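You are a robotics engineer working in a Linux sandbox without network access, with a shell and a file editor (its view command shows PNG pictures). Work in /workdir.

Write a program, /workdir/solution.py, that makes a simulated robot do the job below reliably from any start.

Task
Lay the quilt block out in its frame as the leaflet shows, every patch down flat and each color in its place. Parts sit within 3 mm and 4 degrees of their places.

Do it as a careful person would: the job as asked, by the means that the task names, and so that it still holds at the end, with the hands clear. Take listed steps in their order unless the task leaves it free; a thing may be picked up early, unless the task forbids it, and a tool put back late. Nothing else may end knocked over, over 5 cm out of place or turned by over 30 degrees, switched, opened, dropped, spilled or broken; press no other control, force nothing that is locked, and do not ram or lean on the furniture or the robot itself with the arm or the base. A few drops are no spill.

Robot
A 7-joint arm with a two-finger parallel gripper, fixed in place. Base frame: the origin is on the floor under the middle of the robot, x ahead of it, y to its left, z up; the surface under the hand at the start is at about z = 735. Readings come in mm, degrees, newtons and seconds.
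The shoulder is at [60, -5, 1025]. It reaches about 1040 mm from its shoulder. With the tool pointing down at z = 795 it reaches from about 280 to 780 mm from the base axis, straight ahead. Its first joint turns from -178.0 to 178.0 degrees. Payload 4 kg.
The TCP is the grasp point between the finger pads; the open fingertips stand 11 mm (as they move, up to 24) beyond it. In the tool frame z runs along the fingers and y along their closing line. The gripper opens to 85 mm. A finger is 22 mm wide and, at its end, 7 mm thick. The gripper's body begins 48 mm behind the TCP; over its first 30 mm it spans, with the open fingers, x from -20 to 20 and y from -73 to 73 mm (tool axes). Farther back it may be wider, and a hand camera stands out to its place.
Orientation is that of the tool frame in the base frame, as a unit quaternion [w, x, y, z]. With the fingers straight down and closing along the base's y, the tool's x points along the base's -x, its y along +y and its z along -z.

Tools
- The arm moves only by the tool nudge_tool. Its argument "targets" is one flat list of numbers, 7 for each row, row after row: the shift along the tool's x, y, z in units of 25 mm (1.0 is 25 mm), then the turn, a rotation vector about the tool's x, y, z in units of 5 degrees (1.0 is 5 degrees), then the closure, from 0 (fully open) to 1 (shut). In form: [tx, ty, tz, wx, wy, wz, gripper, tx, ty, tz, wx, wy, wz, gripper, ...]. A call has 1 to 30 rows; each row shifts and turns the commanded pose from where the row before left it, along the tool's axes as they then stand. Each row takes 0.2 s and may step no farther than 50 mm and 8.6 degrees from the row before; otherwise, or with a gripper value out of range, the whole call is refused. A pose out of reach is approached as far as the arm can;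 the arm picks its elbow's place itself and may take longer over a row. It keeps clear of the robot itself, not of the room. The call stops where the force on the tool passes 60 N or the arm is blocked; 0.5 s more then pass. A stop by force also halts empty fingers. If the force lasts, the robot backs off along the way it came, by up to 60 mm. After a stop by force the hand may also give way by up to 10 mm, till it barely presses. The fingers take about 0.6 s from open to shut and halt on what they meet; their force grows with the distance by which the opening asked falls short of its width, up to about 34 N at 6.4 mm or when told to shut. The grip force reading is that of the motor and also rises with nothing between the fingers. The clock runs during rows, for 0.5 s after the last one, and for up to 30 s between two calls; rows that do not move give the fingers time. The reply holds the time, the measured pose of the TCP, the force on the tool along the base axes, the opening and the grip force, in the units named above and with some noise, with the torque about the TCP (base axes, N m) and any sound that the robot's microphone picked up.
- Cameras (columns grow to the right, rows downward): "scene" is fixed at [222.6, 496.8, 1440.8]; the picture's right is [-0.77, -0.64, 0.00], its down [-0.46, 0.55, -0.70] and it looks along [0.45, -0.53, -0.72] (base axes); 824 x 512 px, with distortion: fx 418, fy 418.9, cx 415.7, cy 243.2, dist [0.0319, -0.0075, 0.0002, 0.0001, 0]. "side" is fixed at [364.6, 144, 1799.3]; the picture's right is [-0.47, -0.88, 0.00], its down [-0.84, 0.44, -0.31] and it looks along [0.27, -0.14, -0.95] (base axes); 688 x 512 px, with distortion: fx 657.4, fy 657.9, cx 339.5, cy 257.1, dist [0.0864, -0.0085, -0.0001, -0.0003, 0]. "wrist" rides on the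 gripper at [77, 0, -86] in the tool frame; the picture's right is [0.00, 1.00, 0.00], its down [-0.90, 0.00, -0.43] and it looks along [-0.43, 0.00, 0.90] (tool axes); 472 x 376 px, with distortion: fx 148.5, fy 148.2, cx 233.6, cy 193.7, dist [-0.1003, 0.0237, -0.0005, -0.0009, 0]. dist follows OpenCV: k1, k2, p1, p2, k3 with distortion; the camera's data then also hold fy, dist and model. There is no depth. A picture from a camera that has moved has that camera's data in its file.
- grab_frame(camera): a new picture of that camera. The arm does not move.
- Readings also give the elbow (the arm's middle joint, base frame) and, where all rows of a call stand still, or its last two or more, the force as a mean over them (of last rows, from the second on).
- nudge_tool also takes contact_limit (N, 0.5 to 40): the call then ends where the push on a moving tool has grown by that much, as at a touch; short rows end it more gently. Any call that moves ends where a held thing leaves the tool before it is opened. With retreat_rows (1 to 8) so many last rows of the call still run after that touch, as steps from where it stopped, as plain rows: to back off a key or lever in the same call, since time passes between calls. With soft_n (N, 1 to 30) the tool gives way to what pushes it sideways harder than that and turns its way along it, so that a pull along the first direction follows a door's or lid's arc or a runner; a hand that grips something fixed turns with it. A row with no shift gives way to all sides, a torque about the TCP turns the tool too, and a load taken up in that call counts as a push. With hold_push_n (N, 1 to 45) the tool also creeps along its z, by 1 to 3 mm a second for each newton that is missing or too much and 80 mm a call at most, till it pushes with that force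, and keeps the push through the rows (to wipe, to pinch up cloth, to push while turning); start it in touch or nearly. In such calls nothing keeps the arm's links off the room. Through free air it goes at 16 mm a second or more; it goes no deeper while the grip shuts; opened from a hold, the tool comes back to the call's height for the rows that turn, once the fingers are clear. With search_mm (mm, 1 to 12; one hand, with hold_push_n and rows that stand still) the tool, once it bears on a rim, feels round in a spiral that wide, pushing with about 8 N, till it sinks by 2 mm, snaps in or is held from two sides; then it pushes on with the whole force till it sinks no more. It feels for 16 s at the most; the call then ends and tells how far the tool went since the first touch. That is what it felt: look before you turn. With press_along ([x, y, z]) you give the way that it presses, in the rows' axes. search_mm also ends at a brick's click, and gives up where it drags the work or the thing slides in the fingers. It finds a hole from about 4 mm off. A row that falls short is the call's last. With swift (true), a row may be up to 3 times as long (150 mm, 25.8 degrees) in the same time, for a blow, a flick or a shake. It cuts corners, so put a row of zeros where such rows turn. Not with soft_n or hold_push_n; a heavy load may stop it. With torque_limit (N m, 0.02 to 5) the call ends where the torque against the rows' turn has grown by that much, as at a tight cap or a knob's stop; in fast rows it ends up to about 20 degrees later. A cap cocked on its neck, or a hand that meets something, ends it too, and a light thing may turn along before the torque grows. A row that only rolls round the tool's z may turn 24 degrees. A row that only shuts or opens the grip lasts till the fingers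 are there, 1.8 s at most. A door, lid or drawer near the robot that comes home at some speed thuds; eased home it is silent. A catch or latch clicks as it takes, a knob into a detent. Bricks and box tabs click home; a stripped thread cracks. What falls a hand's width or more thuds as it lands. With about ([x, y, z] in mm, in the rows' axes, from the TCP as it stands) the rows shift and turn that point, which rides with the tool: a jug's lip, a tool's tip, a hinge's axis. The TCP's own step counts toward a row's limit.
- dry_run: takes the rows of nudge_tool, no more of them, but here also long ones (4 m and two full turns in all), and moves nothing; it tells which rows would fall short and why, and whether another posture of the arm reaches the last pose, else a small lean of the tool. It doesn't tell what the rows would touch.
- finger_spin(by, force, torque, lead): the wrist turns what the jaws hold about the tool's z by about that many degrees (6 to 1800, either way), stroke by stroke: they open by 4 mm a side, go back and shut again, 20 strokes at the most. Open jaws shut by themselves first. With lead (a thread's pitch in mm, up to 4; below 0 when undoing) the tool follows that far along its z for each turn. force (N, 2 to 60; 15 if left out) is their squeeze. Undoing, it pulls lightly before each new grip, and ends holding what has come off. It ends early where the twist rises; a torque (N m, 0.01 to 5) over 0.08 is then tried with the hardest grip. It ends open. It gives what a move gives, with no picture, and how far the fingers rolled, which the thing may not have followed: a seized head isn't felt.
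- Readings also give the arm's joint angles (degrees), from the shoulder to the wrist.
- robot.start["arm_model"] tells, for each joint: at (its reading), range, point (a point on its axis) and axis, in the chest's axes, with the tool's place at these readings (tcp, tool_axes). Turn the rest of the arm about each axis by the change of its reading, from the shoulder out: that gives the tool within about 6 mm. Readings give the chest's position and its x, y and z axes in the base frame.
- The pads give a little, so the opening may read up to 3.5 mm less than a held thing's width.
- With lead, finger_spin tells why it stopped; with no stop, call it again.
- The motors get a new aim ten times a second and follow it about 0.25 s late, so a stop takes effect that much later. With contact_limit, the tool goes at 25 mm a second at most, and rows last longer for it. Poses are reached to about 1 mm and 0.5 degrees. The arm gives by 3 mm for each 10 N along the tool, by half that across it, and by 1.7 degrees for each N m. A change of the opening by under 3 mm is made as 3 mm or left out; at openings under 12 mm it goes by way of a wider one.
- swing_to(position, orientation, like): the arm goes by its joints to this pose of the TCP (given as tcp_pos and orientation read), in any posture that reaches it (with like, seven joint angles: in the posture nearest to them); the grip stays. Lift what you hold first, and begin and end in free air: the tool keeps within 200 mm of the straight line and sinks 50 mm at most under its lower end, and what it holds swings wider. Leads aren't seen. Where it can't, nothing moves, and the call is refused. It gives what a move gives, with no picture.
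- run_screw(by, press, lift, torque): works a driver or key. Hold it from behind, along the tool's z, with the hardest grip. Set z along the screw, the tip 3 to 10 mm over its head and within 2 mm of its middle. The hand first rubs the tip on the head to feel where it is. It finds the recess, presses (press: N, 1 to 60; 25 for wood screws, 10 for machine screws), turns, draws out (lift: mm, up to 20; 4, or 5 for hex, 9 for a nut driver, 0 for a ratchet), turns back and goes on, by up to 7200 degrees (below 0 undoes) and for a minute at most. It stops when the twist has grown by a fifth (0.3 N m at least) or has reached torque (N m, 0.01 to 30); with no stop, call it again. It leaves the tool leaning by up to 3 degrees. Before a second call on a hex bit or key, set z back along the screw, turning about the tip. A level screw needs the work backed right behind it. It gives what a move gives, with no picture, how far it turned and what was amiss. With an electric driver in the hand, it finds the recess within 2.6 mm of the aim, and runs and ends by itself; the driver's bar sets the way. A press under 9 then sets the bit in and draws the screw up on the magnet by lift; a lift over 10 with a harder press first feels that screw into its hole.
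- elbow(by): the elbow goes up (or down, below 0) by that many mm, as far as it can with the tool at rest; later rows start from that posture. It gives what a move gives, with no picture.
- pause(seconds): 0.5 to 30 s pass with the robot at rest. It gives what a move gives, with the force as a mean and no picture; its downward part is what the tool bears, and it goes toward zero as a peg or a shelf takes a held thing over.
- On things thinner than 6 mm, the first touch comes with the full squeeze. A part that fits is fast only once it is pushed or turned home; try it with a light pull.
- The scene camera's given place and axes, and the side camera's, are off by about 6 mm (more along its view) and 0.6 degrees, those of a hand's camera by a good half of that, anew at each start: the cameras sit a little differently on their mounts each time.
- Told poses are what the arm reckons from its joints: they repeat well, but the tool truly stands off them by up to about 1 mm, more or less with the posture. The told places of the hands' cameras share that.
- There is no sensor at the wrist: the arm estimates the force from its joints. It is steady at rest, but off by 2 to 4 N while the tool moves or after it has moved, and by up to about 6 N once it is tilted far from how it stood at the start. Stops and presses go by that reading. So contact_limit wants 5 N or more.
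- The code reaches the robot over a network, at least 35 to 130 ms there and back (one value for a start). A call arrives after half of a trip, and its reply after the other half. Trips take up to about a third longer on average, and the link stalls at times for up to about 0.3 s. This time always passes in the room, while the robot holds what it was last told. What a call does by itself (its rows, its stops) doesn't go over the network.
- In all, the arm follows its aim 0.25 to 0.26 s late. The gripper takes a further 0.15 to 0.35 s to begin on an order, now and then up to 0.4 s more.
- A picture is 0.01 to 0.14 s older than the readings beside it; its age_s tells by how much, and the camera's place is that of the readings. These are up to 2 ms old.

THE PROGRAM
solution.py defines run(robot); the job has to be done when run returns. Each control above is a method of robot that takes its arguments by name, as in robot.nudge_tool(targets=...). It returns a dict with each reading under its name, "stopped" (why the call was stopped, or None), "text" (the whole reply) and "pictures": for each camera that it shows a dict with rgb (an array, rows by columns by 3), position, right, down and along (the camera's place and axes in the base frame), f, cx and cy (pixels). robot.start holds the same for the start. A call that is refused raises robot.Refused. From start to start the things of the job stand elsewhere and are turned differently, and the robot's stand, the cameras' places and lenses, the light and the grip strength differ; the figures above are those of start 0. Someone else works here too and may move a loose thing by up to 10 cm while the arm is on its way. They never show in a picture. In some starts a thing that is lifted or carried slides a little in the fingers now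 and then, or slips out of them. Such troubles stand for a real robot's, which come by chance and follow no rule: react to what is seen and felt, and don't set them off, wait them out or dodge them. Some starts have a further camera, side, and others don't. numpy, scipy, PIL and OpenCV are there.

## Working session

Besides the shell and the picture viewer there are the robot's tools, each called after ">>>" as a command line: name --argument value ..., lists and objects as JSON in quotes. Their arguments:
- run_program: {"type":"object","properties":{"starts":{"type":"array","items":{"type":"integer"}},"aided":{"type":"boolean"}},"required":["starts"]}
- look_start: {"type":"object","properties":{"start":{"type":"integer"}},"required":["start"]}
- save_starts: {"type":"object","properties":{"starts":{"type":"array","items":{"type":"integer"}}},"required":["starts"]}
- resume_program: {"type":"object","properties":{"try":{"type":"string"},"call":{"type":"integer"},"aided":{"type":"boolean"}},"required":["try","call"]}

Start 0 reads:
t: 0.0
tcp_pos: [415.3, -197.5, 1087.8]
orientation: [-0.001, 0.0, 1.0, 0.0]
ft_force: [0.0, 0.0, 0.0]
wrist_torque: [0.0, 0.0, 0.0]
width: 85.1
grip_force: 0.1
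joint angles: [-1.0, 14.2, 37.4, 84.8, -8.5, 83.9, -141.6]
elbow: [167.1, -7.7, 1432.1]
chest position: [-0.1, -0.2, 1024.7]
chest axes: [[1.0, 0.0004, 0.0], [-0.0004, 1.0, 0.0], [0.0, 0.0, 1.0]]
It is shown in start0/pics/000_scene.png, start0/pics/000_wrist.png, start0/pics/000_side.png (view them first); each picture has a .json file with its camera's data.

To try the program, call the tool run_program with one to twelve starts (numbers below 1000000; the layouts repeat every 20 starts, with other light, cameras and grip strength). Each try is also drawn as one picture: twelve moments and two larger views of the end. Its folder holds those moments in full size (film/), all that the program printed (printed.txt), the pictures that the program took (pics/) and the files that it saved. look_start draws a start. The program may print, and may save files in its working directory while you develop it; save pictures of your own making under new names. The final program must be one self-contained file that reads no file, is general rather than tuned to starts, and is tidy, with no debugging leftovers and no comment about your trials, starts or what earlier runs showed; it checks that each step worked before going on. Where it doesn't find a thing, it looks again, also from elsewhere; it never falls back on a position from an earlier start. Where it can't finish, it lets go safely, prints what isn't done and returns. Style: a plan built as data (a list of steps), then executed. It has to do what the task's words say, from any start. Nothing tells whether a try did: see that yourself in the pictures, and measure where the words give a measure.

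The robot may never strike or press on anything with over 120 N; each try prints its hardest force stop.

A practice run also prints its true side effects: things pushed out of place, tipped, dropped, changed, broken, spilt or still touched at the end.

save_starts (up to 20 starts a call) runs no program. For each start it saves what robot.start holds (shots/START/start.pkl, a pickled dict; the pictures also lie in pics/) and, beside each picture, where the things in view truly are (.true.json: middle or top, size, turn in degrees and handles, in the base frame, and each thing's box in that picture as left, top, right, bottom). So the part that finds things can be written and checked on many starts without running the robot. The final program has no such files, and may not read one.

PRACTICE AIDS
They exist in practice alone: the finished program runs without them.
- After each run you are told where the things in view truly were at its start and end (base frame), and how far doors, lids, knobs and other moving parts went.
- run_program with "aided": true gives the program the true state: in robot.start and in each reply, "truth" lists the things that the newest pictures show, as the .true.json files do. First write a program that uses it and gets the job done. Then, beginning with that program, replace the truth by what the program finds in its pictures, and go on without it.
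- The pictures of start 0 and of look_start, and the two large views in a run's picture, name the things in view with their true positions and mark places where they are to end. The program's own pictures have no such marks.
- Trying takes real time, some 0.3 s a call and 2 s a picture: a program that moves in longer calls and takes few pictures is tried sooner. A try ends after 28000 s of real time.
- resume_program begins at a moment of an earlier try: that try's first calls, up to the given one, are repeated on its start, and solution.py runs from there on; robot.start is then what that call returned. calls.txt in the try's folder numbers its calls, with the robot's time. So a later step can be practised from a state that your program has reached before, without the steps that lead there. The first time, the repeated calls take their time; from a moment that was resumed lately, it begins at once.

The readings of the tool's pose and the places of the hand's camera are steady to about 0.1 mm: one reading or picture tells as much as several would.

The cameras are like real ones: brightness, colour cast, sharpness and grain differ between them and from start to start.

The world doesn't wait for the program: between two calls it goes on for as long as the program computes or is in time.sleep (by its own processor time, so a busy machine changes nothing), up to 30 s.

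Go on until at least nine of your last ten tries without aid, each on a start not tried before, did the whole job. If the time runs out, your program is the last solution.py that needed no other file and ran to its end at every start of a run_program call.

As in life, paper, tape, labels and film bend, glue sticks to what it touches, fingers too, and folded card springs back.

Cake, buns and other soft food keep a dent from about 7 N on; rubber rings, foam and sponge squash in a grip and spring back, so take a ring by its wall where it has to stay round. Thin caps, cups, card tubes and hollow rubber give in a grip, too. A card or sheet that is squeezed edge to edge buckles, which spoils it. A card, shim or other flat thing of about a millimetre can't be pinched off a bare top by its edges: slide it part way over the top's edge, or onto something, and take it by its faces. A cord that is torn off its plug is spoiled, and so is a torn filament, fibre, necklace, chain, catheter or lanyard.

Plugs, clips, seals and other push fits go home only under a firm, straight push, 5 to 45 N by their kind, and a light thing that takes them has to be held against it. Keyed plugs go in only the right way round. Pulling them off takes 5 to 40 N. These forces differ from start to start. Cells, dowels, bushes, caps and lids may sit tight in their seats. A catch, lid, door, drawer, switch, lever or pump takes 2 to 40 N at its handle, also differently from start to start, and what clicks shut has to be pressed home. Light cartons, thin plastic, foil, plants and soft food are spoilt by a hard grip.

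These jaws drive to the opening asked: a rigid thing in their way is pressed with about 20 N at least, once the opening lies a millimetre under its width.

```bash
cd /workdir; ls -laR . | head -50; cat start0/pics/*.json; python3 -c "import cv2, scipy, numpy; print(cv2.__version__, scipy.__version__, numpy.__version__)"; nproc; free -g
```

```text
.:
total 16
drwxr-xr-x  4 agent agent 4096 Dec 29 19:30 .
drwxr-xr-x 22 root  root  4096 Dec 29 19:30 ..
drwxr-xr-x  2 agent agent 4096 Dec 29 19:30 pics
drwxr-xr-x  3 agent agent 4096 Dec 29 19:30 start0

./pics:
total 8
drwxr-xr-x 2 agent agent 4096 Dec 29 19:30 .
drwxr-xr-x 4 agent agent 4096 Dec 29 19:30 ..

./start0:
total 12
drwxr-xr-x 3 agent agent 4096 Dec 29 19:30 .
drwxr-xr-x 4 agent agent 4096 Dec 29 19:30 ..
drwxr-xr-x 2 agent agent 4096 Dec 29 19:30 pics

./start0/pics:
total 1364
drwxr-xr-x 2 agent agent   4096 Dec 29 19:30 .
drwxr-xr-x 3 agent agent   4096 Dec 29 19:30 ..
-rw-r--r-- 1 agent agent    275 Jan  1  1970 000_scene.json
-rw-r--r-- 1 agent agent 626107 Jan  1  1970 000_scene.png
-rw-r--r-- 1 agent agent    277 Jan  1  1970 000_side.json
-rw-r--r-- 1 agent agent 459355 Jan  1  1970 000_side.png
-rw-r--r-- 1 agent agent    275 Jan  1  1970 000_wrist.json
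-rw-r--r-- 1 agent agent 285953 Jan  1  1970 000_wrist.png
{"position": [222.6, 496.8, 1440.8], "right": [-0.7671, -0.6415, 0.0], "down": [-0.4607, 0.5509, -0.6959], "along": [0.4465, -0.5338, -0.7181], "f": 418.0, "cx": 415.7, "cy": 243.2, "fy": 418.9, "dist": [0.0319, -0.0075, 0.0002, 0.0001, 0], "model": "radial", "age_s": 0.098}{"position": [364.6, 144.0, 1799.3], "right": [-0.4672, -0.8842, 0.0], "down": [-0.8418, 0.4448, -0.3059], "along": [0.2705, -0.1429, -0.9521], "f": 657.4, "cx": 339.5, "cy": 257.1, "fy": 657.9, "dist": [0.0864, -0.0085, -0.0001, -0.0003, 0], "model": "radial", "age_s": 0.084}{"position": [338.4, -197.4, 1174.2], "right": [0.0002, 1.0, -0.0015], "down": [0.9037, 0.0005, 0.4281], "along": [0.4281, -0.0015, -0.9037], "f": 148.5, "cx": 233.6, "cy": 193.7, "fy": 148.2, "dist": [-0.1003, 0.0237, -0.0005, -0.0009, 0], "model": "radial", "age_s": 0.098}4.12.0 1.16.1 2.3.5
2
               total        used        free      shared  buff/cache   available
Mem:               3           0           3           0           0           3
Swap:              0           0           0
```

View /workdir/start0/pics/000_scene.png

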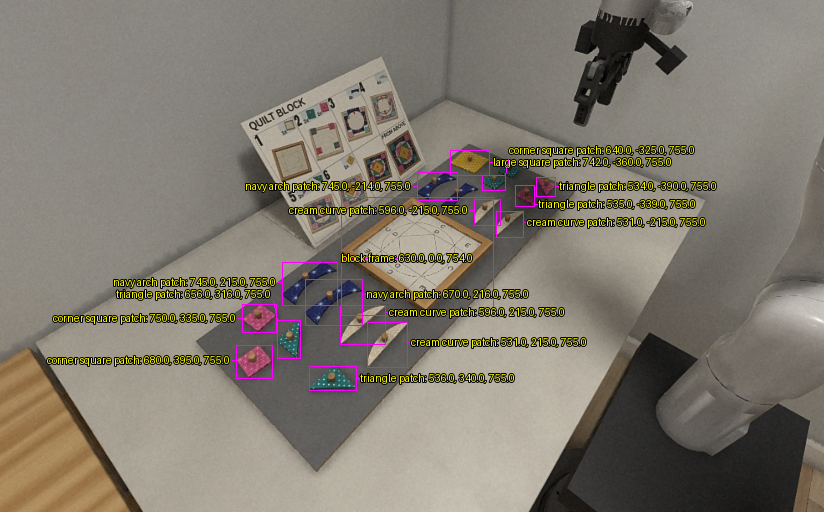

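View /workdir/start0/pics/000_wrist.png

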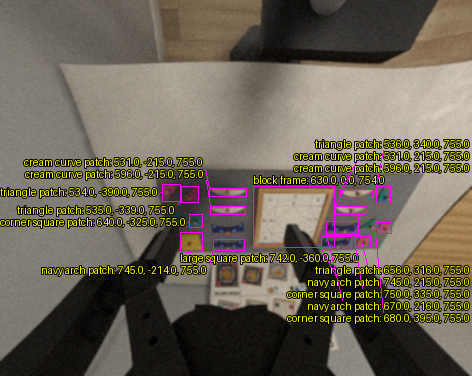

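View /workdir/start0/pics/000_side.png

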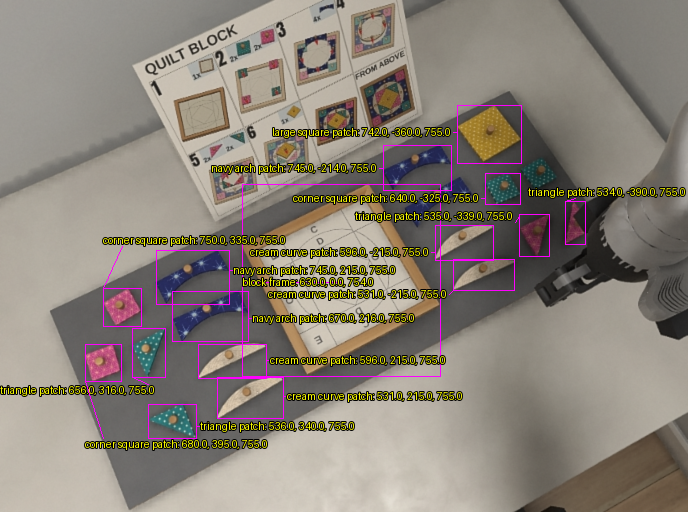

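>>> save_starts --starts '[0,1,2,3,4,5,6,7,8,9]'

```text
shots/0: start.pkl, pics/000_scene.true.json, pics/000_wrist.true.json, pics/000_side.true.json
shots/1: start.pkl, pics/000_scene.true.json, pics/000_wrist.true.json, pics/000_side.true.json
shots/2: start.pkl, pics/000_scene.true.json, pics/000_wrist.true.json, pics/000_side.true.json
shots/3: start.pkl, pics/000_scene.true.json, pics/000_wrist.true.json, pics/000_side.true.json
shots/4: start.pkl, pics/000_scene.true.json, pics/000_wrist.true.json, pics/000_side.true.json
shots/5: start.pkl, pics/000_scene.true.json, pics/000_wrist.true.json, pics/000_side.true.json
shots/6: start.pkl, pics/000_scene.true.json, pics/000_wrist.true.json, pics/000_side.true.json
shots/7: start.pkl, pics/000_scene.true.json, pics/000_wrist.true.json, pics/000_side.true.json
shots/8: start.pkl, pics/000_scene.true.json, pics/000_wrist.true.json, pics/000_side.true.json
shots/9: start.pkl, pics/000_scene.true.json, pics/000_wrist.true.json, pics/000_side.true.json
```

```bash
cd /workdir; ls -R shots/0 shots/1; cat shots/0/pics/000_side.true.json; python3 -c "
import pickle
d=pickle.load(open('shots/0/start.pkl','rb'))
for k,v in d.items():
    if k=='pictures':
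        for c,p in v.items(): print(c,{a:(b.shape if a=='rgb' else b) for a,b in p.items()})
    else: print(k,v)
"
```

```text
shots/0:
pics
start.pkl

shots/0/pics:
000_scene.json
000_scene.png
000_scene.true.json
000_side.json
000_side.png
000_side.true.json
000_wrist.json
000_wrist.png
000_wrist.true.json

shots/1:
pics
start.pkl

shots/1/pics:
000_scene.json
000_scene.png
000_scene.true.json
000_side.json
000_side.png
000_side.true.json
000_wrist.json
000_wrist.png
000_wrist.true.json
{"time_s": 0.0, "things": [{"name": "block frame", "centre": [630.0, 0.0, 754.0], "size": [240.0, 240.0, 20.0], "yaw": -90.0, "tilt": 0, "foot_top_z": [744.0, 764.0], "box": [242, 184, 440, 376]}, {"name": "large square patch", "centre": [742.0, -360.0, 755.0], "size": [80.0, 80.0, 23.0], "yaw": -86.0, "tilt": 0, "foot_top_z": [744.0, 767.0], "box": [457, 105, 521, 163]}, {"name": "triangle patch", "centre": [656.0, 316.0, 755.0], "size": [56.0, 56.0, 23.0], "yaw": 2.0, "tilt": 0, "foot_top_z": [744.0, 767.0], "box": [132, 328, 165, 377]}, {"name": "cream curve patch", "centre": [596.0, 215.0, 755.0], "size": [114.0, 23.0, 23.0], "yaw": -92.0, "tilt": 0, "foot_top_z": [744.0, 767.0], "box": [198, 344, 266, 378]}, {"name": "navy arch patch", "centre": [745.0, 215.0, 755.0], "size": [114.0, 41.0, 23.0], "yaw": -88.0, "tilt": 0, "foot_top_z": [744.0, 767.0], "box": [156, 250, 229, 304]}, {"name": "corner square patch", "centre": [750.0, 335.0, 755.0], "size": [44.0, 44.0, 23.0], "yaw": -85.0, "tilt": 0, "foot_top_z": [744.0, 767.0], "box": [103, 288, 141, 326]}, {"name": "triangle patch", "centre": [535.0, -339.0, 755.0], "size": [56.0, 56.0, 23.0], "yaw": -2.0, "tilt": 0, "foot_top_z": [744.0, 767.0], "box": [519, 214, 549, 256]}, {"name": "cream curve patch", "centre": [531.0, 215.0, 755.0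], "size": [114.0, 23.0, 23.0], "yaw": -87.0, "tilt": 0, "foot_top_z": [744.0, 767.0], "box": [217, 377, 283, 418]}, {"name": "navy arch patch", "centre": [670.0, 216.0, 755.0], "size": [114.0, 41.0, 23.0], "yaw": -93.0, "tilt": 0, "foot_top_z": [744.0, 767.0], "box": [172, 291, 248, 341]}, {"name": "corner square patch", "centre": [640.0, -325.0, 755.0], "size": [44.0, 44.0, 23.0], "yaw": -94.0, "tilt": 0, "foot_top_z": [744.0, 767.0], "box": [485, 173, 520, 204]}, {"name": "triangle patch", "centre": [536.0, 340.0, 755.0], "size": [56.0, 56.0, 23.0], "yaw": -93.0, "tilt": 0, "foot_top_z": [744.0, 767.0], "box": [148, 404, 196, 438]}, {"name": "cream curve patch", "centre": [596.0, -215.0, 755.0], "size": [114.0, 23.0, 23.0], "yaw": -88.0, "tilt": 0, "foot_top_z": [744.0, 767.0], "box": [435, 225, 493, 260]}, {"name": "navy arch patch", "centre": [745.0, -214.0, 755.0], "size": [114.0, 41.0, 23.0], "yaw": -92.0, "tilt": 0, "foot_top_z": [744.0, 767.0], "box": [383, 145, 451, 190]}, {"name": "corner square patch", "centre": [680.0, 395.0, 755.0], "size": [44.0, 44.0, 23.0], "yaw": -96.0, "tilt": 0, "foot_top_z": [744.0, 767.0], "box": [85, 344, 121, 381]}, {"name": "triangle patch", "centre": [534.0, -390.0, 755.0], "size": [56.0, 56.0, 23.0], "yaw": -178.0, "tilt": 0, "foot_top_z": [744.0, 767.0], "box": [565, 201, 585, 244]}, {"name": "cream curve patch", "centre": [531.0, -215.0, 755.0], "size": [114.0, 23.0, 23.0], "yaw": -93.0, "tilt": 0, "foot_top_z": [744.0, 767.0], "box": [453, 259, 514, 290]}]}stopped None
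text t: 0.0
tcp_pos: [415.3, -197.5, 1087.8]
orientation: [-0.001, 0.0, 1.0, 0.0]
ft_force: [0.0, 0.0, 0.0]
wrist_torque: [0.0, 0.0, 0.0]
width: 85.1
grip_force: 0.1
joint angles: [-1.0, 14.2, 37.4, 84.8, -8.5, 83.9, -141.6]
elbow: [167.1, -7.7, 1432.1]
chest position: [-0.1, -0.2, 1024.7]
chest axes: [[1.0, 0.0004, 0.0], [-0.0004, 1.0, 0.0], [0.0, 0.0, 1.0]]
t 0.0
tcp_pos [415.3, -197.5, 1087.8]
orientation [-0.001, 0.0, 1.0, 0.0]
ft_force [0.0, 0.0, 0.0]
wrist_torque [0.0, 0.0, 0.0]
width 85.1
grip_force 0.1
joint angles [-1.0, 14.2, 37.4, 84.8, -8.5, 83.9, -141.6]
elbow [167.1, -7.7, 1432.1]
chest position [-0.1, -0.2, 1024.7]
chest axes [[1.0, 0.0004, 0.0], [-0.0004, 1.0, 0.0], [0.0, 0.0, 1.0]]
scene {'position': array([ 222.6,  496.8, 1440.8]), 'right': array([-0.7671, -0.6415,  0.    ]), 'down': array([-0.4607,  0.5509, -0.6959]), 'along': array([ 0.4465, -0.5338, -0.7181]), 'f': 418.0, 'cx': 415.7, 'cy': 243.2, 'fy': 418.9, 'dist': array([ 0.0319, -0.0075,  0.0002,  0.0001,  0.    ]), 'model': 'radial', 'age_s': 0.098, 'rgb': (512, 824, 3)}
wrist {'position': array([ 338.4, -197.4, 1174.2]), 'right': array([ 2.0e-04,  1.0e+00, -1.5e-03]), 'down': array([9.037e-01, 5.000e-04, 4.281e-01]), 'along': array([ 0.4281, -0.0015, -0.9037]), 'f': 148.5, 'cx': 233.6, 'cy': 193.7, 'fy': 148.2, 'dist': array([-0.1003,  0.0237, -0.0005, -0.0009,  0.    ]), 'model': 'radial', 'age_s': 0.098, 'rgb': (376, 472, 3)}
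side {'position': array([ 364.6,  144. , 1799.3]), 'right': array([-0.4672, -0.8842,  0.    ]), 'down': array([-0.8418,  0.4448, -0.3059]), 'along': array([ 0.2705, -0.1429, -0.9521]), 'f': 657.4, 'cx': 339.5, 'cy': 257.1, 'fy': 657.9, 'dist': array([ 0.0864, -0.0085, -0.0001, -0.0003,  0.    ]), 'model': 'radial', 'age_s': 0.084, 'rgb': (512, 688, 3)}
arm_model {'at': [-0.96, 14.18, 37.4, 84.84, -8.53, 83.9, -141.61], 'range': [[-175.0, 175.0], [-126.0, 126.0], [-175.0, 175.0], [2.0, 145.0], [-175.0, 175.0], [-117.0, 117.0], [-175.0, 175.0]], 'point': [[60.0, 0.0, -128.4], [59.9, -5.4, 0.0], [111.3, -12.6, 204.0], [166.7, -8.5, 407.0], [332.9, -132.3, 383.8], [415.5, -197.6, 372.5], [415.4, -197.6, 205.0]], 'axis': [[0.0, 0.0, 1.0], [0.0167, 0.9999, 0.0], [-0.245, 0.0041, -0.9695], [0.6021, 0.7844, -0.1488], [-0.7789, 0.6181, 0.1067], [0.6215, 0.7834, -0.0013], [0.0012, 0.0007, 1.0]], 'slides': [False, False, False, False, False, False, False], 'tcp': [415.2, -197.7, 63.0], 'tool_axes': [[-1.0, 0.0007, 0.0012], [0.0007, 1.0, -0.0007], [-0.0012, -0.0007, -1.0]]}
```

```bash
cd /workdir; mkdir -p v; python3 -c "
import pickle, numpy as np, cv2
ims=[]
for s in range(10):
    d=pickle.load(open(f'shots/{s}/start.pkl','rb'))
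    print(s,d['tcp_pos'],d['orientation'],d['chest position'])
    for c,p in d['pictures'].items():
        print('   ',c,p['rgb'].shape,p['position'],p['along'],p['f'],p['cx'],p['cy'],p['dist'])
    ims.append(d['pictures']['scene']['rgb'])
d=pickle.load(open('shots/0/start.pkl','rb'))
cv2.imwrite('v/a.png',cv2.resize(d['pictures']['side']['rgb'][:,:,::-1],None,fx=2.5,fy=2.5,interpolation=cv2.INTER_CUBIC))
ims=[cv2.resize(i,(824,512)) for i in ims]
cv2.imwrite('v/b.png',np.vstack([np.hstack(ims[i:i+2]) for i in range(0,6,2)])[:,:,::-1])
cv2.imwrite('v/c.png',np.vstack([np.hstack(ims[i:i+2]) for i in range(6,10,2)])[:,:,::-1])
"
```

```text
0 [415.3, -197.5, 1087.8] [-0.001, 0.0, 1.0, 0.0] [-0.1, -0.2, 1024.7]
    scene (512, 824, 3) [ 222.6  496.8 1440.8] [ 0.4465 -0.5338 -0.7181] 418.0 415.7 243.2 [ 0.0319 -0.0075  0.0002  0.0001  0.    ]
    wrist (376, 472, 3) [ 338.4 -197.4 1174.2] [ 0.4281 -0.0015 -0.9037] 148.5 233.6 193.7 [-0.1003  0.0237 -0.0005 -0.0009  0.    ]
    side (512, 688, 3) [ 364.6  144.  1799.3] [ 0.2705 -0.1429 -0.9521] 657.4 339.5 257.1 [ 0.0864 -0.0085 -0.0001 -0.0003  0.    ]
1 [454.4, -298.2, 1038.0] [0.0, 0.0, 1.0, -0.001] [-0.0, -0.0, 1024.9]
    scene (512, 824, 3) [ 224.3  647.4 1282. ] [ 0.7342 -0.4453 -0.5125] 345.3 415.7 243.2 [ 0.0319 -0.0075  0.0002  0.0001  0.    ]
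    wrist (376, 472, 3) [ 377.8 -298.1 1124. ] [ 4.302e-01 -8.000e-04 -9.027e-01] 148.5 233.6 193.7 [-0.1003  0.0237 -0.0005 -0.0009  0.    ]
    side (512, 688, 3) [ 364.2  175.7 1793.2] [ 0.2599 -0.1682 -0.9509] 635.2 339.5 257.1 [ 0.0864 -0.0085 -0.0001 -0.0003  0.    ]
2 [370.4, 272.3, 1080.1] [0.0, -0.001, 1.0, 0.0] [-0.1, 0.0, 1024.8]
    scene (512, 824, 3) [  53.  -497.5 1440.7] [ 0.5272  0.43   -0.733 ] 335.3 415.7 243.2 [ 0.0319 -0.0075  0.0002  0.0001  0.    ]
    wrist (376, 472, 3) [ 293.6  272.2 1166.3] [ 4.290e-01 -1.000e-04 -9.034e-01] 148.5 233.6 193.7 [-0.1003  0.0237 -0.0005 -0.0009  0.    ]
    side (512, 688, 3) [ 254.8   32.9 2146.9] [ 0.2751 -0.0258 -0.9611] 674.2 339.5 257.1 [ 0.0864 -0.0085 -0.0001 -0.0003  0.    ]
3 [540.9, -53.4, 983.5] [0.0, -0.001, 1.0, 0.0] [-0.1, 0.0, 1025.0]
    scene (512, 824, 3) [ 222.7  645.6 1282.2] [ 0.4614 -0.7499 -0.4741] 389.9 415.7 243.2 [ 0.0319 -0.0075  0.0002  0.0001  0.    ]
    wrist (376, 472, 3) [ 464.   -53.6 1069.7] [ 4.316e-01  8.000e-04 -9.021e-01] 148.5 233.6 193.7 [-0.1003  0.0237 -0.0005 -0.0009  0.    ]
    side (512, 688, 3) [ 413.2   15.8 1820.7] [ 0.2258 -0.0192 -0.974 ] 674.2 339.5 257.1 [ 0.0864 -0.0085 -0.0001 -0.0003  0.    ]
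4 [439.4, -320.2, 1045.0] [0.0, 0.0, 1.0, 0.0] [0.1, -0.1, 1024.7]
    scene (512, 824, 3) [  54.7  498.6 1441.8] [ 0.7983 -0.2458 -0.5498] 323.0 415.7 243.2 [ 0.0319 -0.0075  0.0002  0.0001  0.    ]
    wrist (376, 472, 3) [ 362.3 -320.3 1131.5] [ 4.313e-01  1.000e-04 -9.022e-01] 148.5 233.6 193.7 [-0.1003  0.0237 -0.0005 -0.0009  0.    ]
    side (512, 688, 3) [ 359.2  192.9 1791.9] [ 0.2619 -0.1834 -0.9475] 622.7 339.5 257.1 [ 0.0864 -0.0085 -0.0001 -0.0003  0.    ]
5 [347.4, 299.9, 1089.7] [-0.001, 0.002, 1.0, -0.001] [0.2, -0.1, 1024.9]
    scene (512, 824, 3) [  53.9 -497.1 1441.9] [ 0.6736  0.4988 -0.5453] 369.6 415.7 243.2 [ 0.0319 -0.0075  0.0002  0.0001  0.    ]
    wrist (376, 472, 3) [ 270.7  300.2 1175.8] [ 0.4289 -0.0012 -0.9033] 148.5 233.6 193.7 [-0.1003  0.0237 -0.0005 -0.0009  0.    ]
    side (512, 688, 3) [ 396.9    2.7 1830.1] [ 0.2183 -0.0057 -0.9759] 674.2 339.5 257.1 [ 0.0864 -0.0085 -0.0001 -0.0003  0.    ]
6 [432.6, -157.2, 1069.4] [0.001, -0.001, 1.0, -0.001] [-0.1, 0.2, 1024.7]
    scene (512, 824, 3) [ 223.8  497.8 1441.1] [ 0.647  -0.3666 -0.6686] 372.1 415.7 243.2 [ 0.0319 -0.0075  0.0002  0.0001  0.    ]
    wrist (376, 472, 3) [ 355.8 -157.2 1155.8] [ 4.310e-01  4.000e-04 -9.023e-01] 148.5 233.6 193.7 [-0.1003  0.0237 -0.0005 -0.0009  0.    ]
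    side (512, 688, 3) [ 240.  -185.3 2126.6] [ 0.2898  0.1193 -0.9496] 674.2 339.5 257.1 [ 0.0864 -0.0085 -0.0001 -0.0003  0.    ]
7 [436.1, 138.0, 1023.5] [0.001, 0.0, 1.0, 0.0] [0.2, -0.0, 1024.9]
    scene (512, 824, 3) [  53.4  647.5 1281. ] [ 0.5916 -0.428  -0.6832] 366.2 415.7 243.2 [ 0.0319 -0.0075  0.0002  0.0001  0.    ]
    wrist (376, 472, 3) [ 359.3  138.1 1109.5] [ 4.303e-01 -3.000e-04 -9.027e-01] 148.5 233.6 193.7 [-0.1003  0.0237 -0.0005 -0.0009  0.    ]
    side (512, 688, 3) [ 387.   -63.7 1816.9] [ 0.2446  0.049  -0.9684] 674.2 339.5 257.1 [ 0.0864 -0.0085 -0.0001 -0.0003  0.    ]
8 [459.6, -18.6, 1023.4] [0.0, 0.0, 1.0, 0.0] [0.1, -0.1, 1024.8]
    scene (512, 824, 3) [  51.3  645.6 1441.5] [ 0.2325 -0.7633 -0.6027] 356.4 415.7 243.2 [ 0.0319 -0.0075  0.0002  0.0001  0.    ]
    wrist (376, 472, 3) [ 382.6  -18.4 1109.5] [ 0.4299  0.     -0.9028] 148.5 233.6 193.7 [-0.1003  0.0237 -0.0005 -0.0009  0.    ]
    side (512, 688, 3) [ 224.1 -287.6 2103.6] [ 0.2998  0.1857 -0.9357] 674.2 339.5 257.1 [ 0.0864 -0.0085 -0.0001 -0.0003  0.    ]
9 [449.1, -98.2, 1053.2] [0.0, -0.001, 1.0, 0.0] [0.0, 0.0, 1024.8]
    scene (512, 824, 3) [  54.5 -498.1 1281.8] [ 0.7742  0.3146 -0.5492] 429.9 415.7 243.2 [ 0.0319 -0.0075  0.0002  0.0001  0.    ]
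    wrist (376, 472, 3) [ 372.2  -98.9 1139.4] [ 0.4298 -0.0015 -0.9029] 148.5 233.6 193.7 [-0.1003  0.0237 -0.0005 -0.0009  0.    ]
    side (512, 688, 3) [ 558.    74.8 1839.8] [ 0.0636 -0.0805 -0.9947] 543.5 339.5 257.1 [ 0.0864 -0.0085 -0.0001 -0.0003  0.    ]
```

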